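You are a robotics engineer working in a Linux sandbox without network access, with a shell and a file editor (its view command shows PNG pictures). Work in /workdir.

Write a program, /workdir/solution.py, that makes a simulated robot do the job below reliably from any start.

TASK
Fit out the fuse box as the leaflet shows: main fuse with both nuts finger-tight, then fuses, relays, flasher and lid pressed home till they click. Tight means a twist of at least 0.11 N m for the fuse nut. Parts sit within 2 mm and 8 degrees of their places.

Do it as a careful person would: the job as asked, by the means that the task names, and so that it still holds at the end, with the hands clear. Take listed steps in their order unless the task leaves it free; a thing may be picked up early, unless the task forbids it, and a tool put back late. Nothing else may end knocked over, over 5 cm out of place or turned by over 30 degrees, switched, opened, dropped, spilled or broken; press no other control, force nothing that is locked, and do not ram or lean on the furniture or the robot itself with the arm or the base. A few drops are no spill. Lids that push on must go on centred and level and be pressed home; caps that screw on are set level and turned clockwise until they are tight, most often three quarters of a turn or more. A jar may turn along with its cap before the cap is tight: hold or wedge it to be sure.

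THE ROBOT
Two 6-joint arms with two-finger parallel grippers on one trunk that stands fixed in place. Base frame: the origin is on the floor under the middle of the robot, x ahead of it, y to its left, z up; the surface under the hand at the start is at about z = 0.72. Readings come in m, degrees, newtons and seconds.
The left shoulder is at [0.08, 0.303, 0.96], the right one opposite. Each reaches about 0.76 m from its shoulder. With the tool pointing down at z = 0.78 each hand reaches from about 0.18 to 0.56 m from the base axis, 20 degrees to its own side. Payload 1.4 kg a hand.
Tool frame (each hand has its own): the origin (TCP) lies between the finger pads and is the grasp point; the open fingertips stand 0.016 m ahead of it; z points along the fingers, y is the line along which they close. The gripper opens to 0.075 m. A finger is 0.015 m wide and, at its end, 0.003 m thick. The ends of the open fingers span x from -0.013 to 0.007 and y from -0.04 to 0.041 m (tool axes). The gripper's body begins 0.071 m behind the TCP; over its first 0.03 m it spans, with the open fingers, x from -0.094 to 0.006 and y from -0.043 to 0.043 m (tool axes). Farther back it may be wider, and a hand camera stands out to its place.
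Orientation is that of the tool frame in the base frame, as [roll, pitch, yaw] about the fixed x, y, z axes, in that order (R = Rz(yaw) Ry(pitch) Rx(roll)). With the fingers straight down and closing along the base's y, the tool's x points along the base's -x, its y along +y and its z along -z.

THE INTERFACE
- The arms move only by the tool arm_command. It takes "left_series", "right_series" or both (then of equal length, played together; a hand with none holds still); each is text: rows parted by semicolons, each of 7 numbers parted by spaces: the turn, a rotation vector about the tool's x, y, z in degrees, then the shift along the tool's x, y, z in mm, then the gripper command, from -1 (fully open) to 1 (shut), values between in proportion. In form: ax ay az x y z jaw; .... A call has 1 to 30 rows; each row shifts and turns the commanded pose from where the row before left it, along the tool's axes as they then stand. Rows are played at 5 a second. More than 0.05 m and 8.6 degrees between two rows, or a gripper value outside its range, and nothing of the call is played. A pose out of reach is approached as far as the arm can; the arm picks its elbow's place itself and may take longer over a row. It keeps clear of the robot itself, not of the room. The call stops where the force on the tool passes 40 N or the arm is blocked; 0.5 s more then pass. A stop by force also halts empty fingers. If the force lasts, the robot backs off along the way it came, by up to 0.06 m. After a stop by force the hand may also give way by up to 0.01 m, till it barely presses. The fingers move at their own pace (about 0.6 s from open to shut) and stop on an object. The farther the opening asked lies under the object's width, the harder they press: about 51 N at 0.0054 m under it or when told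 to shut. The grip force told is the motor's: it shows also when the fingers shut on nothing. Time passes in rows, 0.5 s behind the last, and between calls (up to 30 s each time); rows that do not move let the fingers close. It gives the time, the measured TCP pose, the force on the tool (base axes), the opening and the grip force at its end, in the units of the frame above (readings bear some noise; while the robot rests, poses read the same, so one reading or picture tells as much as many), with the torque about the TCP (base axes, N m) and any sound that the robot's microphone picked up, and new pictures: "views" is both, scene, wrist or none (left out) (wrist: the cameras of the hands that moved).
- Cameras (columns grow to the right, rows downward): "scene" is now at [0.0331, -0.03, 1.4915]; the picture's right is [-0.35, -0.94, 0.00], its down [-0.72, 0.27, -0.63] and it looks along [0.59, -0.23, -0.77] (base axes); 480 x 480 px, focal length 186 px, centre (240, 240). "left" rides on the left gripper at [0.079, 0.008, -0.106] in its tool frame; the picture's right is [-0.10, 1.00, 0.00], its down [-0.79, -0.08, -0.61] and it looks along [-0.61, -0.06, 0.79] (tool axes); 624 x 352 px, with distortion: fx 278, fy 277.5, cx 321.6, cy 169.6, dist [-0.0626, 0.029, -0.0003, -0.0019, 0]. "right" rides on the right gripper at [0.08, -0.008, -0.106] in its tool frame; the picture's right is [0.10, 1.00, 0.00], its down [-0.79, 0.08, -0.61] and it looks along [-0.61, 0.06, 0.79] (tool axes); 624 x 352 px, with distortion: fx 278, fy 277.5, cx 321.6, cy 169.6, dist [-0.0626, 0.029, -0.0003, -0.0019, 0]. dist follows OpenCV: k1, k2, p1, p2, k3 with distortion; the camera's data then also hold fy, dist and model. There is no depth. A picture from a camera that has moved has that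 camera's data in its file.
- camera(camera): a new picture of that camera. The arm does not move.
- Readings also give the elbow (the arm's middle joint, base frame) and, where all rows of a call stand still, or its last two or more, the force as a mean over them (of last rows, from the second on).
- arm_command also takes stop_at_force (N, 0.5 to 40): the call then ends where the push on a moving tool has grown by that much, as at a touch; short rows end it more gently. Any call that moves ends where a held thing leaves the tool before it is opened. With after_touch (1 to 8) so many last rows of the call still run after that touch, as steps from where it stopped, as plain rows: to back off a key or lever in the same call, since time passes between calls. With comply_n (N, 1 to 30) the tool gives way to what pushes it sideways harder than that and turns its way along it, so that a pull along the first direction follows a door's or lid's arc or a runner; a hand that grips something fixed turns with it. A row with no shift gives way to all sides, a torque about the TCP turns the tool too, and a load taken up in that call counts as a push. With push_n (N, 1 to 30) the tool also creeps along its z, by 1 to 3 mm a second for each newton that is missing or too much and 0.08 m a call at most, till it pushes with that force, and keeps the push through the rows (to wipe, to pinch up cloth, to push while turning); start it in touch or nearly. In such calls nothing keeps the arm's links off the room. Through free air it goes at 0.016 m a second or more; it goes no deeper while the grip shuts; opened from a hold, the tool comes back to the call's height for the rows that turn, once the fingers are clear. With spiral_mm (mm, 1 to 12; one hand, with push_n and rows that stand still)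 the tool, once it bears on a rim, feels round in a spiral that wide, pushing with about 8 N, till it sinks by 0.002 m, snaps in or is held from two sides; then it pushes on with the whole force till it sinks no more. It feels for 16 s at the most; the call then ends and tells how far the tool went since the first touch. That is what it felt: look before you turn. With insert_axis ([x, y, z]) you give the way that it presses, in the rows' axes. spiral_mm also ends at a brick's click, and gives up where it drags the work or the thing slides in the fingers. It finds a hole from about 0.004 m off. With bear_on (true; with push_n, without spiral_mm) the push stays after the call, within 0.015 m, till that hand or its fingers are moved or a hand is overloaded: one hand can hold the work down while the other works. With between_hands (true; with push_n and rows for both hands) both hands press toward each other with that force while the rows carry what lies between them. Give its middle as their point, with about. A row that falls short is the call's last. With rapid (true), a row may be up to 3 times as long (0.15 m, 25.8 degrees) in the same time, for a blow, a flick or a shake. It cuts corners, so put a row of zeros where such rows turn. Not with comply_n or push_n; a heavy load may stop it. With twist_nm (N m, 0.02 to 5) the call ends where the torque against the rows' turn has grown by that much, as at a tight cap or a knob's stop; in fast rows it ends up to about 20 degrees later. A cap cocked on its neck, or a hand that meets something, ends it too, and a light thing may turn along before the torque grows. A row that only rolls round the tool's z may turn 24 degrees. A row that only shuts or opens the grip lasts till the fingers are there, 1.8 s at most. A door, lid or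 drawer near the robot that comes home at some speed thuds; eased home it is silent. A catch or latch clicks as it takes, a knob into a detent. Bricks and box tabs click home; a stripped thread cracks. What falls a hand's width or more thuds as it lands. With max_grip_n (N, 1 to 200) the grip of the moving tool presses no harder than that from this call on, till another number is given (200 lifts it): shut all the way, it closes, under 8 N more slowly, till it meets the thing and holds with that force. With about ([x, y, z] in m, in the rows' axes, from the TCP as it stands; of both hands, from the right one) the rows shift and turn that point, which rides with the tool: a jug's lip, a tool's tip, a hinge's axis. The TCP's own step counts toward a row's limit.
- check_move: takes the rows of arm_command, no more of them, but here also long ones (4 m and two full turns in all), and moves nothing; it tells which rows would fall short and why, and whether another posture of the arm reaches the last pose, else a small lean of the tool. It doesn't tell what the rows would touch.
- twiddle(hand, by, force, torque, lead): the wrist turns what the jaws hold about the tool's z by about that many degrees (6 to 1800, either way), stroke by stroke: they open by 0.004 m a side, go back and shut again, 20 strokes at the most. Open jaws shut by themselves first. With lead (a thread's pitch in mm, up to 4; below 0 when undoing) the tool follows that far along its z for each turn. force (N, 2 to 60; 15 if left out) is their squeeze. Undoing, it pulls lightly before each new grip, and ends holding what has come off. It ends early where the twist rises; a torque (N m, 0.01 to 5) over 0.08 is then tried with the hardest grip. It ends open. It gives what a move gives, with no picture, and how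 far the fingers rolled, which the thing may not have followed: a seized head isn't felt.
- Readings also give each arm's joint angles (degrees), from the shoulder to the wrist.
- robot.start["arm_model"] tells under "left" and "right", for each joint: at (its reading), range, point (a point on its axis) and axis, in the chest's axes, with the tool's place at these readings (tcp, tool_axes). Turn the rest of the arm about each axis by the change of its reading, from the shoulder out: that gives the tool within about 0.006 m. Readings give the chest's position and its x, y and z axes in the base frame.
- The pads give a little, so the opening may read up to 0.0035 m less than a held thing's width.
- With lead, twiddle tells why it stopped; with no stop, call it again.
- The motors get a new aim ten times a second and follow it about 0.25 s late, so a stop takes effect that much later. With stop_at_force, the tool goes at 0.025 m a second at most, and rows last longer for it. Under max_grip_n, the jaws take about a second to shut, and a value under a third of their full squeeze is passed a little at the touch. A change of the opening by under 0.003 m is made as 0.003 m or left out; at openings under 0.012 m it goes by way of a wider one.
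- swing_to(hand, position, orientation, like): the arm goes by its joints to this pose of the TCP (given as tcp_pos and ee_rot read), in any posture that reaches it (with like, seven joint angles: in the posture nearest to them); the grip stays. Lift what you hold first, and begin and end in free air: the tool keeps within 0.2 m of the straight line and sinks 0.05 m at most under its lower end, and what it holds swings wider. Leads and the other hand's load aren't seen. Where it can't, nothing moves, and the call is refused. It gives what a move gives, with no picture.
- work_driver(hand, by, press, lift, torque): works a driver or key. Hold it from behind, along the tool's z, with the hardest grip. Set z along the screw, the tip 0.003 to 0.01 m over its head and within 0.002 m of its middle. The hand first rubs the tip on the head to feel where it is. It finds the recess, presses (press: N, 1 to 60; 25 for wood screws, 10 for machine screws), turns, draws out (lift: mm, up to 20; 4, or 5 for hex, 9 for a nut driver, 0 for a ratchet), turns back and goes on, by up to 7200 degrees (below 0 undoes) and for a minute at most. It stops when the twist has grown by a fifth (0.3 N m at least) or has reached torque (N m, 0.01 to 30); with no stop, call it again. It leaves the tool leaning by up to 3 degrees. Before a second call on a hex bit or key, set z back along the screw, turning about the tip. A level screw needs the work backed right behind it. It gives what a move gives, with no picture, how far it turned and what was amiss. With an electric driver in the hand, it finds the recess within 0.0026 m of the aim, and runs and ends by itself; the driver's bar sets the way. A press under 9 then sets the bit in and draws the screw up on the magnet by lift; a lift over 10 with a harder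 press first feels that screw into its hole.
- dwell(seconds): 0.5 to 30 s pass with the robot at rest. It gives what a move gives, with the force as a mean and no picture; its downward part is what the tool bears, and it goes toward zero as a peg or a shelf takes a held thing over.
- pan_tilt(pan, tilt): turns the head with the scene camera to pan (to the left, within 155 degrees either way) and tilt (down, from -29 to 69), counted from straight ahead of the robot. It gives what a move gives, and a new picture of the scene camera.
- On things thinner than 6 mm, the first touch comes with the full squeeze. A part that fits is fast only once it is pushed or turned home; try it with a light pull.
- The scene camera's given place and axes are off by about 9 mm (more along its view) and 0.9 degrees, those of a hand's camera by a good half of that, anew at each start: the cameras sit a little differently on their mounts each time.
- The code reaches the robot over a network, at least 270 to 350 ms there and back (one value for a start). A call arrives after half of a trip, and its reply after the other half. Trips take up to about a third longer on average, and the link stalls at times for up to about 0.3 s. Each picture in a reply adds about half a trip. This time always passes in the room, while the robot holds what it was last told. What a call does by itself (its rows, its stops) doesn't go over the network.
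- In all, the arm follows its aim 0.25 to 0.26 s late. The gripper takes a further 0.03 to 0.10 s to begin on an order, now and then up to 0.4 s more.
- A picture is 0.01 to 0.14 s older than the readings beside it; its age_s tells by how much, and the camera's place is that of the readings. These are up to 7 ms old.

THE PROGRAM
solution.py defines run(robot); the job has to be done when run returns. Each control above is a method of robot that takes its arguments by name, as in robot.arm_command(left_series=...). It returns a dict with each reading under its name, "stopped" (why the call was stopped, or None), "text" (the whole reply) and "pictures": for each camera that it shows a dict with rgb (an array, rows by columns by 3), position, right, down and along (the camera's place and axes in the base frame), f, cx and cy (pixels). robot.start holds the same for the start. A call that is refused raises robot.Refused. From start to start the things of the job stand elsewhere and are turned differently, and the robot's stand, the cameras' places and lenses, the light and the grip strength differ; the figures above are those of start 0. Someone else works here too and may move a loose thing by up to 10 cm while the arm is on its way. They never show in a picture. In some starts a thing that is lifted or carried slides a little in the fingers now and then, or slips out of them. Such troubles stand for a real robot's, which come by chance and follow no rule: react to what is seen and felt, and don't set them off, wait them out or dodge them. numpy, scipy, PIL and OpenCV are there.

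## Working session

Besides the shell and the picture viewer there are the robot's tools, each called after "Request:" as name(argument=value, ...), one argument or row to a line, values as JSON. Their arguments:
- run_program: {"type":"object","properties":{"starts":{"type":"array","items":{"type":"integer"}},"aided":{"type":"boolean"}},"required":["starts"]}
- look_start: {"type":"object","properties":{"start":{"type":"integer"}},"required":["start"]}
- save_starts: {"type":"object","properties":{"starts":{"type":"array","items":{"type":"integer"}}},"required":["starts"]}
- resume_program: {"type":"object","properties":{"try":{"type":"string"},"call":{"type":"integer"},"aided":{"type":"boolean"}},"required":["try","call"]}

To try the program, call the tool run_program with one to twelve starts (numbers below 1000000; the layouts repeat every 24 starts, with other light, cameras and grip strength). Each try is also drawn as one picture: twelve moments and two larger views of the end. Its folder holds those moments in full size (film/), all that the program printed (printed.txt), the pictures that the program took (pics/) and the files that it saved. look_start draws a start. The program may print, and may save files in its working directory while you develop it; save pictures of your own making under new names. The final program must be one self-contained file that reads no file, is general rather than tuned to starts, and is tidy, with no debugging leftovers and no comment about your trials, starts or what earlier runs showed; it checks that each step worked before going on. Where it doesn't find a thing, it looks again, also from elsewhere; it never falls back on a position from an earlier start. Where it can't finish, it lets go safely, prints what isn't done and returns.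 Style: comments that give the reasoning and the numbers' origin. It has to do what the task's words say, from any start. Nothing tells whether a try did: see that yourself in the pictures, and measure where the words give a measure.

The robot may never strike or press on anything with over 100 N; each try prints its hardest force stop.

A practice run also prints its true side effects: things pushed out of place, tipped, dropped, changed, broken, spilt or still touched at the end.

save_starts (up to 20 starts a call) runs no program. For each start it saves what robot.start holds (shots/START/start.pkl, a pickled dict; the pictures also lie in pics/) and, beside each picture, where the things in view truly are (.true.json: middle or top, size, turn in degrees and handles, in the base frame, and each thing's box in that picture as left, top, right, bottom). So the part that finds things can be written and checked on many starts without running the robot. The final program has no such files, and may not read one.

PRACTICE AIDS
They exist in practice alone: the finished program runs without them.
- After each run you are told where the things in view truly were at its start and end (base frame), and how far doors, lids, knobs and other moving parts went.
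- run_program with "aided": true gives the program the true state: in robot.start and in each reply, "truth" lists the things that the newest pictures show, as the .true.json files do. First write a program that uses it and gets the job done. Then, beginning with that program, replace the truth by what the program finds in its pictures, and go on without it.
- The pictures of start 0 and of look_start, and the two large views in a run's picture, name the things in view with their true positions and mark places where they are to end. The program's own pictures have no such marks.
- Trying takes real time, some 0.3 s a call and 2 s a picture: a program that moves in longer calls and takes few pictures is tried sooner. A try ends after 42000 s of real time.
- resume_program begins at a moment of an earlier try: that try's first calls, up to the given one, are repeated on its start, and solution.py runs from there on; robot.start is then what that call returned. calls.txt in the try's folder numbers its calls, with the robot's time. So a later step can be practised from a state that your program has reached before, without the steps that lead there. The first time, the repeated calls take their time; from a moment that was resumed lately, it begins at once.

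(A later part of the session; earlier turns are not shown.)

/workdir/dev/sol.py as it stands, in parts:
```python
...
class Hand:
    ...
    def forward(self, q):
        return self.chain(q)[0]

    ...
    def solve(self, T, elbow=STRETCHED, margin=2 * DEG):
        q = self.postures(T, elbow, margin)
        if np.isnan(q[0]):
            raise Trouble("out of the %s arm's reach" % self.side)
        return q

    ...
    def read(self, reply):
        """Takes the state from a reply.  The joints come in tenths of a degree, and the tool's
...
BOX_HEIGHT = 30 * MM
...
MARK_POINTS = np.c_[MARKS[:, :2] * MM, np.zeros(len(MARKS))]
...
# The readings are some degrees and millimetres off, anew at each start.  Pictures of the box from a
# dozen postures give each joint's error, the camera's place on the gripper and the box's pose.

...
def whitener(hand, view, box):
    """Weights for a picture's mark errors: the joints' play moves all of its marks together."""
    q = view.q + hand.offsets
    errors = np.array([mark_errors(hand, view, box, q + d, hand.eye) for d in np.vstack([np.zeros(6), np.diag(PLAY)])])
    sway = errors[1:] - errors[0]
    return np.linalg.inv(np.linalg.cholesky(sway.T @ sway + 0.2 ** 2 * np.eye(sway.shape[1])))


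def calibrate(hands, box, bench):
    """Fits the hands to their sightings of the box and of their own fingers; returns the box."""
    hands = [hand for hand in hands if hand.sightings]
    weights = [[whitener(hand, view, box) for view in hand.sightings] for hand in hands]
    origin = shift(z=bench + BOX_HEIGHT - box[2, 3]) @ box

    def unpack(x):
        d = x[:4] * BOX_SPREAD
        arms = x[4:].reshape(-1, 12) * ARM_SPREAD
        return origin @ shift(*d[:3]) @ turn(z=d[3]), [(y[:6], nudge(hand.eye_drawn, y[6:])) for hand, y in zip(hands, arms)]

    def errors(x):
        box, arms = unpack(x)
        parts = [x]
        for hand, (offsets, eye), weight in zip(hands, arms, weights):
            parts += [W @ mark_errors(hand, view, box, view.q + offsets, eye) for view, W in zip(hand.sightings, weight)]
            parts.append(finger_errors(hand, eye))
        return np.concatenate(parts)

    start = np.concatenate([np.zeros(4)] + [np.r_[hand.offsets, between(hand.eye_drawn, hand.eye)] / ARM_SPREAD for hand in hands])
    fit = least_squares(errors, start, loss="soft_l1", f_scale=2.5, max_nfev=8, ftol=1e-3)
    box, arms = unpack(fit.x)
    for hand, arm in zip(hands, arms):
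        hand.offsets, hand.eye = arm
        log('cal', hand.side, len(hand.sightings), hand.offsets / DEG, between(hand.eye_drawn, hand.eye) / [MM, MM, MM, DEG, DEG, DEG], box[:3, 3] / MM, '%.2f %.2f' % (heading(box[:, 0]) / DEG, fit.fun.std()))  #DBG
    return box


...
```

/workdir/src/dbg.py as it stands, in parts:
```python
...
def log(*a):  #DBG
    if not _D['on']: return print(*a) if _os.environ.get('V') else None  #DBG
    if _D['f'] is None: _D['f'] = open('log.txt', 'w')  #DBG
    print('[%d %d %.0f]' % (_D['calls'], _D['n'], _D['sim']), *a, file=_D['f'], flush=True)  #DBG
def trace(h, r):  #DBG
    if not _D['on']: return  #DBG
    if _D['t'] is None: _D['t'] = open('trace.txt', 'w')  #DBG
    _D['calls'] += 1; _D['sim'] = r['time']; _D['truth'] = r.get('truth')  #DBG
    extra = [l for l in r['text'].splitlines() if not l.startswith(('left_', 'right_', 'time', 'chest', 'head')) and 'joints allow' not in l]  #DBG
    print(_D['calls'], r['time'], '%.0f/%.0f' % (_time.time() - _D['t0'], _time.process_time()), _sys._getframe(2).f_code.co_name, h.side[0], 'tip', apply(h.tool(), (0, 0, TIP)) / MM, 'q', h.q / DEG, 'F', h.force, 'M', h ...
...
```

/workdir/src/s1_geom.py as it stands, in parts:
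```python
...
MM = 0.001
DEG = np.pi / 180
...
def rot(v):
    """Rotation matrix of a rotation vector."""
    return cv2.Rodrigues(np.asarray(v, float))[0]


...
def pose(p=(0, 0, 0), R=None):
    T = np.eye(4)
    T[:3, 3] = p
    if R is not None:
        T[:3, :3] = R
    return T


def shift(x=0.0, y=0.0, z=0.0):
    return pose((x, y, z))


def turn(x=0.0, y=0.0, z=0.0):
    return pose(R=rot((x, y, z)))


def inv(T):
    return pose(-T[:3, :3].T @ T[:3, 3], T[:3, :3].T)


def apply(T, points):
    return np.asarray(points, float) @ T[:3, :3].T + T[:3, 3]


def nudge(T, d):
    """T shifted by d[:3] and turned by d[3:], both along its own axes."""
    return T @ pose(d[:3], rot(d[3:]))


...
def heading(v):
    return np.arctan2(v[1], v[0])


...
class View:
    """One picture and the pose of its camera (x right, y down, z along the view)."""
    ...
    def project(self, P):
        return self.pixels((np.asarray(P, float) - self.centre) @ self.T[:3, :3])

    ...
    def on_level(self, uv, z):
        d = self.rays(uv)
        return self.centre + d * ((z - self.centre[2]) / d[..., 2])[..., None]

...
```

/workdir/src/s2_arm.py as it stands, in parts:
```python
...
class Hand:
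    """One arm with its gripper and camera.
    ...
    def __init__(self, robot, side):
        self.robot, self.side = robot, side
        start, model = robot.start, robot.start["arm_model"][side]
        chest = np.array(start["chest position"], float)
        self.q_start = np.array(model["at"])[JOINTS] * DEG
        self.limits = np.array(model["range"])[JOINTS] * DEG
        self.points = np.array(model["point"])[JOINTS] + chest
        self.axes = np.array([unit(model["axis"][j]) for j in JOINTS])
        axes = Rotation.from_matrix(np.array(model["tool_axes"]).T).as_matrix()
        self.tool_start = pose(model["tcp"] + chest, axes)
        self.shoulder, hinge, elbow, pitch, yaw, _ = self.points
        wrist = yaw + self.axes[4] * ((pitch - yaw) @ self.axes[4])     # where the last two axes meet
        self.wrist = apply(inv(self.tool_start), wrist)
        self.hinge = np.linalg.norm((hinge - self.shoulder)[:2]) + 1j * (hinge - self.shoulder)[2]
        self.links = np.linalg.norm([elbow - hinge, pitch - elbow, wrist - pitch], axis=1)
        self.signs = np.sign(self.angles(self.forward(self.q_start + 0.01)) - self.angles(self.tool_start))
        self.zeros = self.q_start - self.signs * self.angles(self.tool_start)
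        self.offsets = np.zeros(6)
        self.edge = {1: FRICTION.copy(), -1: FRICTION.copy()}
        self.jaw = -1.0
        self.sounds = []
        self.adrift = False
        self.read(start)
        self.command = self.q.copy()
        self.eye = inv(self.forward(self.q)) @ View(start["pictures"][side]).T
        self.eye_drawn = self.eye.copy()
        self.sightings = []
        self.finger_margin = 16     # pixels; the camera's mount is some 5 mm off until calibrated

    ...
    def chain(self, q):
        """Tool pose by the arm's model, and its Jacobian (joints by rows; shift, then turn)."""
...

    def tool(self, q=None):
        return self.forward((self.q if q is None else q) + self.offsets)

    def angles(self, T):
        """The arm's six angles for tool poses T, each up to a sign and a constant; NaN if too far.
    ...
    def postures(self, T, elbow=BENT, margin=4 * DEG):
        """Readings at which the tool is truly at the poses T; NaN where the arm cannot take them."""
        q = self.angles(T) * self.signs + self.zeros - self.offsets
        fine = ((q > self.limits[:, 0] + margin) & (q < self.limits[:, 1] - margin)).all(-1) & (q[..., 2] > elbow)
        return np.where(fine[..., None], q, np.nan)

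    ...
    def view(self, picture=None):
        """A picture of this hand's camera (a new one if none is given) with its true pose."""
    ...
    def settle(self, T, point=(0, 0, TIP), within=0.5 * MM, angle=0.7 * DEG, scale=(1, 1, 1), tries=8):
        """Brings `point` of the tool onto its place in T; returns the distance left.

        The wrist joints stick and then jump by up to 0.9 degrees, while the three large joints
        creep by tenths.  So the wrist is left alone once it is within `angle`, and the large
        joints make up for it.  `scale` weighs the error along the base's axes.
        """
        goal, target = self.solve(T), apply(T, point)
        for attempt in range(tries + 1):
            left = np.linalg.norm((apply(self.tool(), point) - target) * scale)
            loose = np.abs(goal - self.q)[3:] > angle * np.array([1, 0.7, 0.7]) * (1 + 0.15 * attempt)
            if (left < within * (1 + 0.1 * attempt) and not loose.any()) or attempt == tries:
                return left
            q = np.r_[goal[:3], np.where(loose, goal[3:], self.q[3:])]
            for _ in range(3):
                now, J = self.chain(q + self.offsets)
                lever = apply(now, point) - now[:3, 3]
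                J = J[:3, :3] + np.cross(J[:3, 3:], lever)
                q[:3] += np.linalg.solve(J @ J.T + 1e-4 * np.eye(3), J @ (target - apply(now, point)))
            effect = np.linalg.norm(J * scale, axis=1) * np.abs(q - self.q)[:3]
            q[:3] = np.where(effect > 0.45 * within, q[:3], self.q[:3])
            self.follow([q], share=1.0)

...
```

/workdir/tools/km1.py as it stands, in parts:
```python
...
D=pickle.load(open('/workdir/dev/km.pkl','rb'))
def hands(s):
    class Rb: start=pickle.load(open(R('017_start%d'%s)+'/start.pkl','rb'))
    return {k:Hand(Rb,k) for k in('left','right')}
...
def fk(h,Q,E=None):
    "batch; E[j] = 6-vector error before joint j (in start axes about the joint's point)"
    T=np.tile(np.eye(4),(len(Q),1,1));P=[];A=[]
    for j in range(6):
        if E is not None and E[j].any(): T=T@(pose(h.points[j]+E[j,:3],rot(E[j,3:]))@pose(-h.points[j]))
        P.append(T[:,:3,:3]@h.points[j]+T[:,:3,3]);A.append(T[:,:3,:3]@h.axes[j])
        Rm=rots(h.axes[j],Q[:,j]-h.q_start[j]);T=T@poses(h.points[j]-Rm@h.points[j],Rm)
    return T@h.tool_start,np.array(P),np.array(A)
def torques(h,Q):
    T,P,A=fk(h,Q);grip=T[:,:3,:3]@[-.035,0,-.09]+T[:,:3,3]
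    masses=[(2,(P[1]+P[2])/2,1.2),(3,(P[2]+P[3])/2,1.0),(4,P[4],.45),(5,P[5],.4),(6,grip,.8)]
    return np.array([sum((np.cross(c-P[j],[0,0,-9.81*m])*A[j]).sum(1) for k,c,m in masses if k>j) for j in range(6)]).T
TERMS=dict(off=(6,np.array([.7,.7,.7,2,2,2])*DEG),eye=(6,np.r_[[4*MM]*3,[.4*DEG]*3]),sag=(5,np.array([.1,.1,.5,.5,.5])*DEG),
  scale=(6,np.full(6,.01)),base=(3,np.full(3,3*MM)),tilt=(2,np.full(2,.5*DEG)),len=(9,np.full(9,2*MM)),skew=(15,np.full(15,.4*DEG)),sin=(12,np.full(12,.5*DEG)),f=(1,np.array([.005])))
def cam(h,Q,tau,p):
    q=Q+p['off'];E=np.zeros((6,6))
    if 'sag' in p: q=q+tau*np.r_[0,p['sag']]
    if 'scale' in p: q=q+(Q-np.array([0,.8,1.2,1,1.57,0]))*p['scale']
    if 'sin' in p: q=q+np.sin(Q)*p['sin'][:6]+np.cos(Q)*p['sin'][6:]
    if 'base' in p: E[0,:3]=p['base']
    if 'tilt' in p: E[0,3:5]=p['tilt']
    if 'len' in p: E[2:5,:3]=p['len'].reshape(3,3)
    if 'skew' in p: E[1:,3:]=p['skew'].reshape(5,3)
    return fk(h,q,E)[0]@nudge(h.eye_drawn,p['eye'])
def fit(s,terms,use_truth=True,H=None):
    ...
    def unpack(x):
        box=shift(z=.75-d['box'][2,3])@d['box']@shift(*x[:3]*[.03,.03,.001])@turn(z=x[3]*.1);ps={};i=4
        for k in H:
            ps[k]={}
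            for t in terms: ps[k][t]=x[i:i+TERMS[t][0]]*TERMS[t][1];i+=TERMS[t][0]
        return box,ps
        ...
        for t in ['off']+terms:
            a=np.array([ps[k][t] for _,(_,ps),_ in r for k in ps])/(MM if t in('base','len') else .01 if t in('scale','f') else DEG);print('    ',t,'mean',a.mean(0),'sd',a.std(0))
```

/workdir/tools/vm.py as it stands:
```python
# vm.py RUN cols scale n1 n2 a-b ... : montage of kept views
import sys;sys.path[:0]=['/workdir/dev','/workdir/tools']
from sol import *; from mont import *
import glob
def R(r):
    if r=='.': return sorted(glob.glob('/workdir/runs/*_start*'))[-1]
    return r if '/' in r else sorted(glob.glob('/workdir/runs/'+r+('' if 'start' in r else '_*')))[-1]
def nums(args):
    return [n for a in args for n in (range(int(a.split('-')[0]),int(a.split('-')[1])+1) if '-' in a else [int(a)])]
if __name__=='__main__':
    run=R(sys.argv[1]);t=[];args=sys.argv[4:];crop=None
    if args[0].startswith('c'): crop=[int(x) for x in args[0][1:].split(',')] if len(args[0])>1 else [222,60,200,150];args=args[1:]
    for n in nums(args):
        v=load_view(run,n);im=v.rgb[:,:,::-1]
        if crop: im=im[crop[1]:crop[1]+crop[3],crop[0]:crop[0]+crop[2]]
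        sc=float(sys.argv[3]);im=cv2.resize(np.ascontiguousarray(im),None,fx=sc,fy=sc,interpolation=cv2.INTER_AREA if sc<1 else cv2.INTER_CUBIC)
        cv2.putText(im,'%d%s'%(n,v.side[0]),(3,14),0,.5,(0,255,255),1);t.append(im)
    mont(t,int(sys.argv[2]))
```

```bash
cd /workdir && sed -i 's/base=(3,np.full(3,3\*MM))/base=(3,np.array([10,5,5])*MM)/' tools/km1.py && time OMP_NUM_THREADS=1 python3 tools/km1.py base base,sag base,scale base,sin base,tilt base,len base,skew base,sag,len,skew,sin,tilt | grep -v ' off '; OMP_NUM_THREADS=1 python3 - <<'EOF'
import sys;sys.path[:0]=['/workdir/dev','/workdir/tools']
from km1 import *
for s in D:
    f,(box,ps),e=fit(s,['base']);print(s,'%.0f'%(2*f.cost),np.array(e),'boxz %.1f'%(box[2,3]/MM),*[(ps[k]['base']/MM,ps[k]['off'][:3]/DEG) for k in ps])
EOF
```

```text
['base'] evidence 758.2 chi2 562.4 px [1.09 1.61]
     base mean [-0.18 -0.47  1.59] sd [10.05  2.03  2.64]
['base', 'sag'] evidence 671.4 chi2 453.2 px [1.   1.25]
     base mean [-0.28 -0.75  0.11] sd [10.2   2.01  2.82]
     sag mean [ 0.06 -0.01  0.35  0.07 -0.05] sd [0.03 0.05 0.16 0.22 0.17]
['base', 'scale'] evidence 696.1 chi2 455.6 px [0.99 1.24]
     base mean [ 0.58 -0.94 -1.41] sd [9.98 2.07 3.27]
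     scale mean [ 0.09  0.7  -0.21 -0.59  0.03 -0.03] sd [0.28 0.33 0.36 0.48 0.28 0.06]
['base', 'sin'] evidence 685.3 chi2 431.5 px [0.97 1.12]
     base mean [ 0.6  -0.8  -0.98] sd [9.92 1.94 2.44]
     sin mean [ 0.11  0.37 -0.16 -0.1   0.16 -0.02  0.08 -0.08  0.15  0.36  0.   -0.01] sd [0.19 0.16 0.43 0.25 0.29 0.06 0.36 0.23 0.25 0.52 0.17 0.06]
['base', 'tilt'] evidence 657.7 chi2 449.8 px [1.  1.4]
     base mean [-0.03  0.26 -0.02] sd [9.63 2.23 3.05]
     tilt mean [ 0.06 -0.66] sd [0.33 0.31]
['base', 'len'] evidence 659.9 chi2 441.5 px [1.   1.19]
     base mean [ 0.35 -0.93 -3.51] sd [10.72  2.06  3.  ]
     len mean [ 0.55  0.03  0.02 -1.67  0.34  0.25  0.02 -0.19  2.53] sd [0.78 0.4  0.99 1.14 0.95 0.8  1.57 0.98 1.64]
['base', 'skew'] evidence 709.9 chi2 472.7 px [1.04 1.38]
     base mean [-0.62 -0.44  0.76] sd [9.86 1.86 2.54]
     skew mean [-0.   -0.06 -0.01  0.03 -0.06  0.08 -0.03  0.03 -0.02  0.12  0.12 -0.02 -0.07 -0.47 -0.01] sd [0.36 0.16 0.16 0.2  0.12 0.36 0.14 0.13 0.17 0.14 0.36 0.28 0.51 0.25 0.08]
['base', 'sag', 'len', 'skew', 'sin', 'tilt'] evidence 608.0 chi2 289.1 px [0.77 0.91]
     base mean [-0.1  -0.21 -0.7 ] sd [9.64 1.8  1.43]
     sag mean [ 0.04 -0.01  0.34  0.11 -0.02] sd [0.03 0.03 0.22 0.12 0.07]
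     len mean [ 0.19  0.09 -0.43 -0.37  0.2  -0.01  0.19 -0.04  0.3 ] sd [0.59 0.33 1.04 0.76 0.71 0.48 0.94 0.76 0.86]
     skew mean [-0.01 -0.01 -0.04 -0.   -0.03  0.06 -0.03  0.03  0.01  0.03  0.02 -0.   -0.04 -0.08 -0.01] sd [0.17 0.11 0.11 0.14 0.07 0.2  0.1  0.11 0.12 0.05 0.09 0.15 0.15 0.1  0.07]
     sin mean [ 0.01  0.15 -0.05  0.19 -0.14 -0.04  0.08  0.05 -0.14  0.01  0.19 -0.01] sd [0.21 0.11 0.3  0.32 0.17 0.05 0.24 0.14 0.2  0.21 0.13 0.05]
     tilt mean [ 0.02 -0.68] sd [0.29 0.25]
3 572 [1.19 1.72] boxz 748.8 (array([12.42, -0.86, -0.06]), array([ 0.44,  0.56, -0.15])) (array([11.66,  0.07, -1.35]), array([-0.21,  0.12,  0.19]))
7 692 [1.14 2.13] boxz 747.7 (array([-16.36,  -2.5 ,   2.95]), array([-1.1 ,  0.54,  0.21])) (array([-9.16, -2.43, -0.07]), array([ 0.02, -0.35,  0.6 ]))
9 379 [0.86 0.98] boxz 749.0 (array([ 1.45, -2.36,  3.75]), array([0.13, 0.1 , 0.64])) (array([-3.29, -1.47,  2.55]), array([-0.28,  0.39,  0.19]))
10 417 [1.06 0.99] boxz 749.6 (array([14.41,  2.93,  2.52]), array([-0.44,  0.37,  0.07])) (array([-7.05, -0.51,  3.33]), array([ 0.29,  0.28, -0.19]))
11 420 [1.12 1.33] boxz 749.4 (array([ 6.91, -3.25,  2.71]), array([0.79, 0.37, 0.17])) (array([-14.01,   2.42,   5.34]), array([-0.78,  0.36,  0.45]))
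14 444 [1.01 1.01] boxz 749.0 (array([-11.11,  -3.63,   4.29]), array([-0.21,  0.13,  0.57])) (array([ 1.3 ,  2.67, -1.64]), array([ 0.15,  0.16, -0.36]))
16 1185 [1.27 3.48] boxz 748.2 (array([6.64, 2.57, 0.32]), array([-0.7 ,  0.67,  0.3 ])) (array([16.04, -1.12, -6.21]), array([-0.38,  0.87, -1.33]))
18 535 [1.21 1.48] boxz 748.6 (array([9.42, 2.56, 2.03]), array([0.21, 0.47, 0.28])) (array([-7.6 , -2.15,  1.6 ]), array([-0.56,  0.49,  0.56]))
19 470 [1.07 1.63] boxz 749.8 (array([-17.49,  -1.61,   4.37]), array([-0.32, -0.31,  0.6 ])) (array([7.04, 1.69, 1.68]), array([-0.06, -0.02,  0.49]))
20 568 [1.06 1.61] boxz 748.0 (array([-2.84, -0.68,  4.46]), array([-0.77,  0.47,  0.72])) (array([-4.72,  0.31, -1.55]), array([-0.24,  0.18, -0.36]))
23 504 [0.97 1.38] boxz 748.9 (array([-6.07, -1.56,  3.72]), array([-0.85,  0.57,  0.11])) (array([ 8.45, -1.45,  0.31]), array([-0.15, -0.02,  0.54]))
real	0m20.502s
user	0m20.231s
sys	0m0.070s
```

```bash
cd /workdir && python3 - <<'EOF'
s=open('tools/km1.py').read()
s=s.replace("f=(1,np.array([.005])))","f=(1,np.array([.005])),L2=(3,np.full(3,8*MM)),L3=(3,np.full(3,8*MM)),L4=(3,np.full(3,8*MM)),L5=(3,np.full(3,8*MM)),L1=(3,np.full(3,8*MM)),comp=(3,np.full(3,1.)),comq=(3,np.full(3,1.)))")
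s=s.replace("    return fk(h,q,E)[0]@nudge(h.eye_drawn,p['eye'])","""    for j in range(1,6):
        if 'L%d'%j in p: E[j,:3]+=p['L%d'%j]
    T=fk(h,q,E)[0]
    if 'comp' in p or 'comq' in p:
        T0,P,A=fk(h,Q);J=np.cross(A,T0[:,:3,3]-P)
        if 'comp' in p: T[:,:3,3]-=np.einsum('jnd,j->nd',J[3:],p['off'][3:]*p['comp'])
        else:
            d=np.einsum('jnd,j->nd',J[3:],p['off'][3:]*p['comq']);q[:,:3]-=np.linalg.solve(J[:3].transpose(1,2,0),d[...,None])[...,0];T=fk(h,q,E)[0]
    return T@nudge(h.eye_drawn,p['eye'])""")
s=s.replace("(MM if t in('base','len') else","(MM if t in('base','len') or t[0]=='L' else 1 if t[:3]=='com' else")
open('tools/km1.py','w').write(s)
EOF
time OMP_NUM_THREADS=1 python3 tools/km1.py L1 L2 L3 L4 L5 comp comq comp,base comp,sag comp,tilt | grep -v ' off '
```

```text
['L1'] evidence 1135.1 chi2 934.3 px [1.41 2.44]
     L1 mean [-1.39  0.57  2.45] sd [6.44 2.83 3.3 ]
['L2'] evidence 1272.0 chi2 1073.3 px [1.63 2.59]
     L2 mean [-0.03  0.19  1.32] sd [4.45 1.72 3.08]
['L3'] evidence 1239.3 chi2 1041.0 px [1.61 2.54]
     L3 mean [-1.21  0.57  0.31] sd [3.47 1.77 3.54]
['L4'] evidence 1150.7 chi2 949.5 px [1.47 2.36]
     L4 mean [-0.71 -0.11  4.73] sd [4.92 2.1  2.95]
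['L5'] evidence 1197.9 chi2 1002.5 px [1.61 2.63]
     L5 mean [-0.21 -0.35  0.43] sd [5.83 2.58 4.72]
['comp'] evidence 1236.9 chi2 1047.2 px [1.66 2.62]
     comp mean [ 0.27 -0.44  0.07] sd [0.58 1.16 0.47]
['comq'] evidence 1279.4 chi2 1087.3 px [1.77 2.61]
     comq mean [ 0.34 -0.36  0.1 ] sd [0.31 1.18 0.58]
['comp', 'base'] evidence 691.5 chi2 479.7 px [1.02 1.37]
     comp mean [-0.16 -0.47  0.02] sd [0.5  0.91 0.45]
     base mean [ 1.87 -0.18  2.85] sd [10.05  2.24  2.14]
['comp', 'sag'] evidence 957.4 chi2 743.9 px [1.08 2.19]
     comp mean [ 0.35 -0.45  0.02] sd [0.38 1.25 0.38]
     sag mean [0.05 0.01 0.27 0.02 0.02] sd [0.04 0.08 0.42 0.28 0.29]
['comp', 'tilt'] evidence 1078.5 chi2 876.6 px [1.56 2.2 ]
     comp mean [0.32 0.02 0.  ] sd [0.35 0.63 0.48]
     tilt mean [-0.01 -0.69] sd [0.35 0.59]
real	0m22.529s
user	0m22.264s
sys	0m0.045s
```

```bash
cd /workdir && OMP_NUM_THREADS=1 python3 - <<'EOF'
import sys;sys.path[:0]=['/workdir/dev','/workdir/tools']
from km1 import *
rows=[]
for s in D:
    H=hands(s);f,(box,ps),e=fit(s,['base','tilt','sag'],H=H)
    for k in ps:
        h=H[k];p=ps[k];d=(h.forward(h.q_start+p['off'])-h.forward(h.q_start))[:3,3]
        print(s,k[0],'%.0f'%(2*f.cost),np.array(e),'base',p['base']/MM,'d',d/MM,'tilt',p['tilt']/DEG,'off',p['off']/DEG,'sag',p['sag'][:3]/DEG)
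h=H['left'];print(torques(h,np.array([x[0] for x in D[s]['marks']['left']]))[:4]);print(h.axes,H['right'].axes)
EOF
```

```text
3 l 393 [1.08 1.15] base [13.65  0.45 -0.14] d [-8.62 12.45 -2.84] tilt [ 0.06 -0.7 ] off [ 0.8   0.74 -0.04  3.48  2.31 -0.13] sag [ 0.01 -0.01  0.19]
3 r 393 [1.08 1.15] base [10.03 -0.31 -2.44] d [-10.23  -0.12   2.66] tilt [ 0.09 -0.69] off [-0.26 -0.11 -0.04  2.38 -1.44 -2.09] sag [0.05 0.01 0.52]
7 l 389 [0.87 1.74] base [-14.91   0.47   0.65] d [10.81 -8.16 -0.77] tilt [ 0.54 -0.82] off [-0.66 -0.14  0.14 -3.44 -1.08 -1.34] sag [0.06 0.01 0.43]
7 r 389 [0.87 1.74] base [-10.73  -3.24  -2.05] d [ 9.79  8.59 -3.48] tilt [-0.03 -1.32] off [ 0.19  0.24  0.18 -2.89 -0.64  2.83] sag [ 0.06 -0.01  0.37]
9 l 263 [0.77 0.67] base [ 0.38 -2.09 -0.86] d [ 1.17  2.68 -2.48] tilt [-0.05 -0.99] off [ 0.29  0.21  0.25 -0.19  1.47  0.02] sag [ 0.06 -0.02  0.5 ]
9 r 263 [0.77 0.67] base [-3.91 -2.42  0.58] d [3.52 4.97 0.5 ] tilt [-0.01 -0.37] off [-0.24 -0.28  0.19 -1.21 -0.57  2.98] sag [0.04 0.04 0.29]
10 l 328 [1.02 0.5 ] base [14.86  2.93 -3.57] d [-15.65   7.67   2.53] tilt [-0.25 -0.82] off [-0.25  0.06  0.16  4.18 -0.42  1.55] sag [ 0.07 -0.04  0.21]
10 r 328 [1.02 0.5 ] base [-7.93 -0.48 -0.76] d [7.5  5.02 0.1 ] tilt [ 0.12 -0.63] off [ 0.32 -0.14 -0.18 -1.84  0.63  1.65] sag [ 0.06 -0.    0.21]
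11 l 262 [0.96 0.88] base [ 6.81 -2.91 -1.03] d [-4.95  5.58  0.05] tilt [ 0.08 -0.82] off [0.87 0.11 0.09 1.38 2.92 0.12] sag [0.05 0.02 0.34]
11 r 262 [0.96 0.88] base [-12.27   0.87   2.85] d [10.41 -5.48 -5.71] tilt [-0.29 -0.92] off [-0.49  0.45  0.36 -2.97 -1.23 -2.31] sag [0.02 0.02 0.14]
14 l 298 [0.86 0.93] base [-8.36 -0.24  0.98] d [ 5.44 -4.4  -2.2 ] tilt [ 0.33 -1.03] off [ 0.33 -0.21  0.52 -2.48  0.59 -2.02] sag [ 0.06 -0.05  0.36]
14 r 298 [0.86 0.93] base [ 1.04  2.4  -1.25] d [-1.43 -2.8   2.16] tilt [ 0.08 -0.3 ] off [ 0.14 -0.13 -0.29  0.73  1.09 -0.26] sag [ 0.03 -0.    0.42]
16 l 639 [1.   2.38] base [5.88 2.96 0.09] d [-6.3   0.82 -0.11] tilt [ 0.15 -0.61] off [-0.56  0.26  0.17  1.08 -2.63  0.36] sag [0.04 0.03 0.21]
16 r 639 [1.   2.38] base [15.09 -1.19 -9.8 ] d [-21.06   3.34   9.21] tilt [-0.35 -1.25] off [-0.33 -0.44 -0.86  5.82 -0.47  1.69] sag [ 0.15 -0.07  0.88]
18 l 268 [0.85 0.87] base [10.12 -0.57 -1.39] d [-10.78   4.48  -2.28] tilt [-0.   -0.93] off [0.09 0.43 0.48 2.39 1.   2.36] sag [ 0.05 -0.08  0.5 ]
18 r 268 [0.85 0.87] base [-7.78 -3.78  0.57] d [ 5.41  8.49 -0.29] tilt [-0.42 -1.13] off [-0.76 -0.16  0.36 -2.49 -2.93  0.  ] sag [0.06 0.05 0.35]
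19 l 315 [0.97 1.06] base [-16.73   0.72   1.83] d [14.69 -7.24 -1.24] tilt [-0.36 -0.71] off [ 0.07 -0.26  0.16 -4.3   0.17 -3.11] sag [0.05 0.04 0.31]
19 r 315 [0.97 1.06] base [ 5.42  1.69 -1.96] d [-5.4  -1.87 -0.35] tilt [ 0.06 -1.06] off [-0.09 -0.07  0.37  1.01  0.49  1.56] sag [ 0.06 -0.01  0.43]
20 l 320 [0.9  0.84] base [-0.14  1.59  1.77] d [ 0.42 -5.37 -2.06] tilt [ 0.45 -0.89] off [-0.28  0.05  0.57 -1.36 -1.5   1.48] sag [0.03 0.05 0.1 ]
20 r 320 [0.9  0.84] base [-5.93  0.45 -3.1 ] d [5.77 0.24 3.25] tilt [-0.11 -0.53] off [-0.29 -0.56 -0.29 -1.15 -1.   -3.77] sag [ 0.07 -0.01  0.46]
23 l 387 [0.82 1.06] base [-3.78 -0.52 -0.03] d [ 3.2  -2.5   0.38] tilt [-0.13 -0.52] off [-0.62  0.06 -0.11 -0.79 -1.07 -0.15] sag [0.06 0.03 0.19]
23 r 387 [0.82 1.06] base [ 7.29 -0.88 -0.94] d [-6.67 -0.48  1.23] tilt [-0.05 -0.55] off [-0.22 -0.32  0.36  1.21 -0.7   0.38] sag [ 0.05 -0.    0.42]
[[ 0.   12.02  5.92  0.6   0.   -0.  ]
 [ 0.    8.85  6.04  1.03 -0.01  0.  ]
 [ 0.    9.98  5.28  0.66  0.52 -0.04]
 [ 0.   13.02  5.54  0.23  0.46 -0.01]]
[[ 0.    0.   -1.  ]
 [ 0.69  0.72  0.  ]
 [ 0.69  0.72  0.  ]
 [ 0.69  0.72  0.  ]
 [ 0.72 -0.69  0.02]
 [ 0.    0.02  1.  ]] [[ 0.    0.    1.  ]
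 [-0.26  0.97  0.  ]
 [-0.26  0.97  0.  ]
 [-0.26  0.97  0.  ]
 [-0.97 -0.26 -0.01]
 [ 0.01  0.01 -1.  ]]
```

```bash
cd /workdir && cat > tools/km2.py <<'EOF'
import sys;sys.path[:0]=['/workdir/dev','/workdir/tools']
import km1; from km1 import *
cam0=km1.cam;MEAN={}
def cam(h,Q,tau,p):
    p={k:v+MEAN.get(k,0) for k,v in p.items()}
    if MEAN.get('tie'):
        p['base']=p['base']+[MEAN['tie']*p['off'][3]/DEG*MM,0,0];p['off']=p['off']+np.array([.27*p['off'][4],0,0,0,0,0])
    return cam0(h,Q,tau,p)
km1.cam=cam
HH={s:hands(s) for s in D}
def test(name,terms):
    out=[];ev=[];m=[]
    for s in D:
        f,(box,ps),e=fit(s,terms,False,HH[s]);m.append(e[0]);ev.append(2*f.cost+np.linalg.slogdet(f.jac.T@f.jac)[1]);A=[];B=[]
        for k,h in HH[s].items():
            v=View.__new__(View);v.K,v.dist=D[s]['K'][k]
            for q,P,uv in D[s]['obs'][k]:
                v.T=cam(h,q[None],torques(h,q[None]),ps[k])[0];A.append(v.on_level(uv,.72255+box[2,3]-.75));B.append(P)
        A,B=[np.vstack(x)@[1,1j,0] for x in(A,B)];a,b=A-A.mean(),B-B.mean();r=(b*a.conj()).sum();out.append((np.sqrt((abs(a*r/abs(r)-b)**2).mean())/MM,abs(A.mean()-B.mean())/MM))
    print(name,'ev %.1f marks %.2f'%(np.mean(ev),np.mean(m)),np.array(out)[:,0],np.mean(out,0))
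test('plain',[]);test('base',['base'])
T=TERMS
T['base']=(3,np.array([10,2,2])*MM);T['off']=(6,np.array([.5,.3,.3,2.5,1.6,2])*DEG);test('base2',['base'])
T['tilt']=(2,np.array([.25,.25])*DEG);MEAN['tilt']=np.array([0,-.7])*DEG;test('tilt',['base','tilt'])
T['sag']=(5,np.array([.02,.03,.12,.1,.1])*DEG);MEAN['sag']=np.array([.05,0,.35,0,0])*DEG;test('tilt sag',['base','tilt','sag'])
T['base']=(3,np.array([1.5,2,2])*MM);MEAN['tie']=3.8;T['off']=(6,np.array([.3,.3,.3,2.5,1.6,2])*DEG);test('tied',['base','tilt','sag'])
T['len']=(9,np.full(9,1*MM));test('tied len',['base','tilt','sag','len'])
T['skew']=(15,np.full(15,.15*DEG));test('tied skew',['base','tilt','sag','skew'])
T['sin']=(12,np.full(12,.25*DEG));test('tied sin',['base','tilt','sag','sin'])
T['scale']=(6,np.full(6,.004));test('tied scale',['base','tilt','sag','scale'])
EOF
OMP_NUM_THREADS=1 python3 tools/km2.py
```

```text
plain ev 585.2 marks 1.06 [2.99 3.22 1.86 1.71 2.35 1.73 6.68 4.87 2.91 2.96 2.31] [ 3.05 11.94]
base ev 566.1 marks 1.04 [3.05 3.31 1.9  1.59 2.88 1.66 6.66 4.72 2.94 3.01 2.3 ] [3.09 6.59]
base2 ev 564.4 marks 1.04 [3.   3.29 1.89 1.59 2.75 1.67 6.67 4.58 2.9  3.01 2.26] [3.06 6.42]
tilt ev 494.6 marks 0.98 [2.94 3.12 2.39 1.53 2.57 1.71 6.61 3.42 2.91 2.93 2.68] [2.98 6.47]
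tilt sag ev 460.1 marks 0.93 [1.99 2.64 2.07 1.52 1.49 1.41 5.55 1.54 1.86 1.86 1.74] [2.15 6.84]
tied ev 455.5 marks 0.93 [1.99 2.64 2.08 1.51 1.49 1.41 5.57 1.54 1.86 1.88 1.74] [2.15 1.94]
tied len ev 455.9 marks 0.91 [1.98 2.63 2.04 1.55 1.51 1.37 5.4  1.58 1.88 1.79 1.75] [2.13 1.89]
tied skew ev 458.4 marks 0.86 [2.   2.67 2.17 1.49 1.53 1.34 5.57 1.5  1.86 1.92 1.73] [2.16 2.11]
tied sin ev 463.8 marks 0.86 [2.12 2.66 1.79 1.61 1.64 1.39 5.09 1.66 1.91 1.81 1.89] [2.14 1.66]
tied scale ev 459.9 marks 0.89 [2.06 2.63 1.78 1.58 1.59 1.44 5.39 1.6  1.9  1.76 1.87] [2.15 1.72]
```

```bash
cd /workdir && cat > tools/km3.py <<'EOF'
import sys;sys.path[:0]=['/workdir/dev','/workdir/tools']
import km1; from km1 import *
cam0=km1.cam;MEAN={}
DIR={}
for s in D:
    for k in('left','right'):
        Q=np.array([x[0] for x in D[s]['marks'][k]+D[s]['obs'][k]])
        tr=[l for l in open(R('017_start%d'%s)+'/trace.txt') if ' %s tip'%k[0] in l]
        qs=np.array([[float(x) for x in l.split(' q [')[1].split(']')[0].split()] for l in tr])*DEG
        for q in Q:
            i=np.abs(qs-q).max(1).argmin();d=np.zeros(6)
            for j in range(6):
                for p in qs[:i][::-1]:
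                    if abs(p[j]-q[j])>.5*DEG: d[j]=np.sign(q[j]-p[j]);break
            DIR[q.tobytes()]=d
_c={}
def cam(h,Q,tau,p):
    p={k:v+MEAN.get(k,0) for k,v in p.items()}
    p['base']=p['base']+[3.8*p['off'][3]/DEG*MM,0,0];p['off']=p['off']+np.array([.27*p['off'][4],0,0,0,0,0])
    if 'back' in p: p['off']=p['off']+np.array([DIR[q.tobytes()] for q in Q])*p['back']
    if 'grav' in p: p['off']=p['off']+np.tanh(tau[:,3:]/[.1,.1,.02])@(np.eye(6)[3:]*p['grav'][:,None])
    return cam0(h,Q,tau,p)
km1.cam=cam
T=TERMS
T['tilt']=(2,np.array([.25,.25])*DEG);MEAN['tilt']=np.array([0,-.7])*DEG
T['sag']=(5,np.array([.02,.03,.12,.1,.1])*DEG);MEAN['sag']=np.array([.05,0,.35,0,0])*DEG
T['base']=(3,np.array([1.5,2,2])*MM);T['off']=(6,np.array([.3,.3,.3,2.5,1.6,2])*DEG)
T['back']=(6,np.full(6,.1*DEG));T['grav']=(3,np.full(3,.1*DEG))
if __name__=='__main__':
  HH={s:hands(s) for s in D}
  for terms in [[],['back'],['grav'],['back','skew'],['back','sin'],['back','len'],['back','scale']]:
    r=[fit(s,['base','tilt','sag']+terms,s!=16,H=HH[s]) for s in D]
    ev=np.mean([2*f.cost+np.linalg.slogdet(f.jac.T@f.jac)[1] for f,_,_ in r])
    print(terms,'evidence %.1f chi2 %.1f'%(ev,np.mean([2*f.cost for f,_,_ in r])),'px',np.median([e for _,_,e in r],0))
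    for t in terms[-1:]:
        a=np.array([ps[k][t] for _,(_,ps),_ in r for k in ps])/(MM if t in('base','len') else .01 if t=='scale' else DEG);print('    ',t,'mean',a.mean(0),'sd',a.std(0))
EOF
OMP_NUM_THREADS=1 python3 tools/km3.py
```

```text
[] evidence 515.0 chi2 329.8 px [0.92 0.93]
['back'] evidence 525.0 chi2 310.8 px [0.95 0.83]
     back mean [-0.02 -0.01  0.    0.01 -0.01 -0.03] sd [0.05 0.02 0.03 0.03 0.03 0.03]
['grav'] evidence 504.4 chi2 312.3 px [0.89 0.93]
     grav mean [0.05 0.12 0.03] sd [0.07 0.04 0.03]
['back', 'skew'] evidence 542.7 chi2 285.8 px [0.78 0.79]
     skew mean [ 0.01 -0.07  0.    0.03 -0.02  0.04 -0.    0.05 -0.02  0.05  0.02 -0.01 -0.03 -0.08 -0.  ] sd [0.2  0.13 0.11 0.14 0.14 0.14 0.13 0.17 0.1  0.1  0.18 0.13 0.16 0.07 0.07]
['back', 'sin'] evidence 548.9 chi2 280.7 px [0.84 0.68]
     sin mean [ 0.05  0.2  -0.01  0.1  -0.09 -0.04  0.01  0.06 -0.09  0.03  0.38 -0.  ] sd [0.11 0.12 0.24 0.15 0.18 0.04 0.18 0.16 0.13 0.28 0.11 0.04]
['back', 'len'] evidence 531.9 chi2 294.4 px [0.87 0.8 ]
     len mean [-0.19  0.07 -0.31 -0.12  0.17 -0.15  0.29 -0.06  0.4 ] sd [0.69 0.41 0.86 0.65 0.46 0.9  0.7  0.63 0.84]
['back', 'scale'] evidence 543.1 chi2 289.5 px [0.88 0.76]
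     scale mean [ 0.07  0.19  0.14  0.08 -0.63 -0.04] sd [0.16 0.17 0.22 0.26 0.18 0.04]
```

```bash
cd /workdir && cat > tools/km4.py <<'EOF'
import sys;sys.path[:0]=['/workdir/dev','/workdir/tools']
import km1; from km1 import *
cam0=km1.cam;MEAN={}
def cam(h,Q,tau,p):
    p={k:v+MEAN.get(k,0) for k,v in p.items()}
    p['base']=p['base']+[(3.8+p['tie'][0])*p['off'][3]/DEG*MM,0,0];p['off']=p['off']+np.array([(.27+p['tie'][1])*p['off'][4],0,0,0,0,0])
    _,lift,bend,wrist,yaw,_=((Q-h.zeros)*h.signs).T;fore=lift-bend;pitch=fore+wrist;d=np.zeros_like(Q);c=p['dr']
    d[:,1]=c[0]*(np.cos(lift)+.6*np.cos(fore)+.25*np.cos(pitch));d[:,3]=c[1]*np.cos(pitch)*np.cos(yaw);d[:,4]=c[2]*np.tanh(10*np.sin(yaw))
    d[:,2]=c[3]*(np.cos(fore)+.4*np.cos(pitch))
    p['off']=p['off']+d*h.signs
    return cam0(h,Q,tau,p)
km1.cam=cam
T=TERMS
T['tilt']=(2,np.array([.25,.25])*DEG);MEAN['tilt']=np.array([0,-.7])*DEG
T['dr']=(4,np.array([.3,.4,.1,.2])*DEG);T['tie']=(2,np.array([.3,.05]))
T['base']=(3,np.array([1.5,2,2])*MM);T['off']=(6,np.array([.3,.3,.3,2.5,1.6,2])*DEG)
HH={s:hands(s) for s in D}
for it in range(4):
    r=[fit(s,['base','tilt','dr','tie'],s!=16,H=HH[s]) for s in D]
    ev=np.mean([2*f.cost+np.linalg.slogdet(f.jac.T@f.jac)[1] for f,_,_ in r])
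    print('evidence %.1f chi2 %.1f'%(ev,np.mean([2*f.cost for f,_,_ in r])),'px',np.median([e for _,_,e in r],0),'boxz',np.mean([b[2,3] for _,(b,_),_ in r]))
    for t in ['off','eye','base','tilt','dr','tie']:
        a=np.array([ps[k][t] for _,(_,ps),_ in r for k in ps]);u=MM if t=='base' else 1 if t=='tie' else np.repeat([MM,DEG],3) if t=='eye' else DEG
        if it==3: print('    ',t,'mean',(MEAN.get(t,0)+a.mean(0))/u,'sd',a.std(0)/u)
        if t!='eye': MEAN[t]=MEAN.get(t,0)+1.3*a.mean(0)*(np.array([0,1,1,0,0,0]) if t=='off' else np.array([1,0,1]) if t=='base' else 1)
print(HH[3]['left'].signs,HH[3]['right'].signs)
EOF
OMP_NUM_THREADS=1 python3 tools/km4.py
```

```text
evidence 520.6 chi2 329.3 px [0.88 0.94] boxz 0.7487728092587292
evidence 507.7 chi2 316.5 px [0.88 0.96] boxz 0.7486729538588134
evidence 507.0 chi2 315.7 px [0.88 0.96] boxz 0.7486655563013147
evidence 506.8 chi2 315.6 px [0.88 0.96] boxz 0.7486529038173326
     off mean [-0.04  0.07  0.18 -0.02 -0.22  0.07] sd [0.14 0.15 0.18 2.51 1.42 1.83]
     eye mean [ 0.19 -0.11  0.52 -0.03  0.03  0.02] sd [2.74 2.07 5.15 0.34 0.25 0.24]
     base mean [ 0.2  -0.3  -0.93] sd [1.01 1.56 1.25]
     tilt mean [-0.02 -0.86] sd [0.19 0.21]
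     dr mean [-0.46 -0.67 -0.19 -0.05] sd [0.07 0.18 0.04 0.09]
     tie mean [0.09 0.01] sd [0.07 0.01]
[-1. -1.  1. -1.  1. -1.] [ 1. -1.  1. -1. -1.  1.]
```

```bash
cd /workdir && sed -i 's/x\[:3\]\*\[.03,.03,.001\]/x[:3]*[.03,.03,.004]/' tools/km1.py && OMP_NUM_THREADS=1 python3 tools/km4.py | tail -8
python3 - <<'EOF'
s=open('/workdir/src/s2_arm.py').read()
s=s.replace('''        self.offsets = np.zeros(6)
''','''        self.errors = np.zeros(17)          # see `set_errors`
        self.offsets, self.mount = np.zeros(6), np.eye(4)
''')
s=s.replace('''    def tool(self, q=None):
        return self.forward((self.q if q is None else q) + self.offsets)
''','''    def droop(self, q):
        """How far the joints give under the arm's weight, unseen by the motors: 0.46 degrees at the
        shoulder and 0.67 at the wrist for a level link, and the wrist's yaw has 0.19 of play to each
        side.  Fitted to pictures of the box from a few hundred postures."""
        _, lift, bend, wrist, yaw, _ = np.moveaxis((q - self.zeros) * self.signs, -1, 0)
        level = np.cos(lift - bend + wrist)
        shoulder = np.cos(lift) + 0.6 * np.cos(lift - bend) + 0.25 * level
        none = np.zeros_like(level)
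        return np.stack([none, -0.46 * shoulder, none, -0.67 * level * np.cos(yaw), -0.19 * np.tanh(10 * np.sin(yaw)), none], -1) * DEG * self.signs

    def tool(self, q=None):
        q = self.q if q is None else q
        return self.mount @ self.forward(q + self.offsets + self.droop(q))

    def set_errors(self, errors):
        """Errors of the six joints, of the camera's place (6) and of the arm's foot (3 shifts, 2 tilts).

        The same fit shows that the foot leans back by 0.86 degrees, and that the large errors of the
        wrist come with others that keep the tool near its place: 3.9 mm of the foot for a degree of
        pitch, and 0.28 degrees of the first joint for one of yaw.
        """
        self.errors = errors
        self.offsets = errors[:6] + [0.28 * errors[4], 0, 0, 0, 0, 0]
        self.eye = nudge(self.eye_drawn, errors[6:12])
        foot = errors[12:15] + [3.9 * MM * errors[3] / DEG, 0, 0]
        self.mount = pose(self.shoulder + foot, rot([errors[15], errors[16] - 0.86 * DEG, 0])) @ pose(-self.shoulder)
''')
s=s.replace('''        q = self.angles(T) * self.signs + self.zeros - self.offsets
''','''        q = self.angles(inv(self.mount) @ T) * self.signs + self.zeros - self.offsets
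        q = q - self.droop(q - self.droop(q))
''')
s=s.replace('''        self.errors = np.zeros(17)          # see `set_errors`
        self.offsets, self.mount = np.zeros(6), np.eye(4)
''','')
s=s.replace('''        self.eye = inv(self.forward(self.q)) @ View(start["pictures"][side]).T
        self.eye_drawn = self.eye.copy()
''','''        self.eye_drawn = inv(self.forward(self.q)) @ View(start["pictures"][side]).T
        self.set_errors(np.zeros(17))
''')
s=s.replace('''                now, J = self.chain(q + self.offsets)
''','''                now, J = self.tool(q), self.chain(q + self.offsets)[1]
''')
open('/workdir/src/s2_arm.py','w').write(s)
EOF
cat > src/s4_cal.py <<'EOF'


# ---------------------------------------------------------------- calibration
# The readings are some degrees and millimetres off, anew at each start.  Pictures of the box from a
# dozen postures give each joint's error, the camera's place on the gripper and the box's pose.

# Spread of the unknowns: those of `Hand.set_errors`; the box's x, y, z and yaw.
ARM_SPREAD = np.r_[np.array([0.2, 0.25, 0.25, 2.5, 1.5, 2]) * DEG, np.array([3, 3, 5]) * MM, [0.35 * DEG] * 3,
                   [1.7 * MM] * 3, [0.22 * DEG] * 2]
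BOX_SPREAD = np.array([30 * MM, 30 * MM, 0.5 * MM, 6 * DEG])
PLAY = np.array([0.1, 0.04, 0.04, 0.06, 0.08, 0.08]) * DEG     # of each joint, unseen by its motor


def mark_errors(hand, view, box, q):
    view.T = hand.tool(q) @ hand.eye
    return (view.project(apply(box, MARK_POINTS[view.marks[0]])) - view.marks[1]).ravel()


def whitener(hand, view, box):
    """Weights for a picture's mark errors: the joints' play moves all of its marks together."""
    errors = np.array([mark_errors(hand, view, box, view.q + d) for d in np.vstack([np.zeros(6), np.diag(PLAY)])])
    sway = errors[1:] - errors[0]
    return np.linalg.inv(np.linalg.cholesky(sway.T @ sway + 0.2 ** 2 * np.eye(sway.shape[1])))


def calibrate(hands, box, bench):
    """Fits the hands to their sightings of the box and of their own fingers; returns the box."""
    hands = [hand for hand in hands if hand.sightings]
    weights = [[whitener(hand, view, box) for view in hand.sightings] for hand in hands]
    origin = shift(z=bench + BOX_HEIGHT - box[2, 3]) @ box

    def unpack(x):
        for hand, errors in zip(hands, x[4:].reshape(len(hands), -1)):
            hand.set_errors(errors * ARM_SPREAD)
        d = x[:4] * BOX_SPREAD
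        return origin @ shift(*d[:3]) @ turn(z=d[3])

    def misfit(x):
        box, parts = unpack(x), [x]
        for hand, weight in zip(hands, weights):
            parts += [W @ mark_errors(hand, view, box, view.q) for view, W in zip(hand.sightings, weight)]
            parts.append(finger_errors(hand))
        return np.concatenate(parts)

    start = np.concatenate([np.zeros(4)] + [hand.errors / ARM_SPREAD for hand in hands])
    fit = least_squares(misfit, start, loss="soft_l1", f_scale=2.5, max_nfev=8, ftol=1e-3)
    box = unpack(fit.x)
    for hand in hands: log('cal', hand.side, len(hand.sightings), hand.errors / np.repeat([DEG, MM, DEG, MM, DEG], [6, 3, 3, 3, 2]), box[:3, 3] / MM, '%.2f %.2f' % (heading(box[:, 0]) / DEG, fit.fun.std()))  #DBG
    return box


def finger_errors(hand):
    return np.zeros(0)
EOF
```

```text
evidence 506.4 chi2 312.7 px [0.88 0.96] boxz 0.7482512579127206
     off mean [-0.03  0.07  0.17 -0.02 -0.22  0.07] sd [0.14 0.16 0.18 2.51 1.42 1.83]
     eye mean [ 0.19 -0.1   0.49 -0.03  0.03  0.03] sd [2.74 2.06 5.14 0.34 0.25 0.24]
     base mean [ 0.24 -0.24 -1.36] sd [1.03 1.51 1.22]
     tilt mean [-0.03 -0.87] sd [0.19 0.21]
     dr mean [-0.46 -0.66 -0.2  -0.04] sd [0.07 0.17 0.04 0.1 ]
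     tie mean [0.1  0.01] sd [0.07 0.  ]
[-1. -1.  1. -1.  1. -1.] [ 1. -1.  1. -1. -1.  1.]
```

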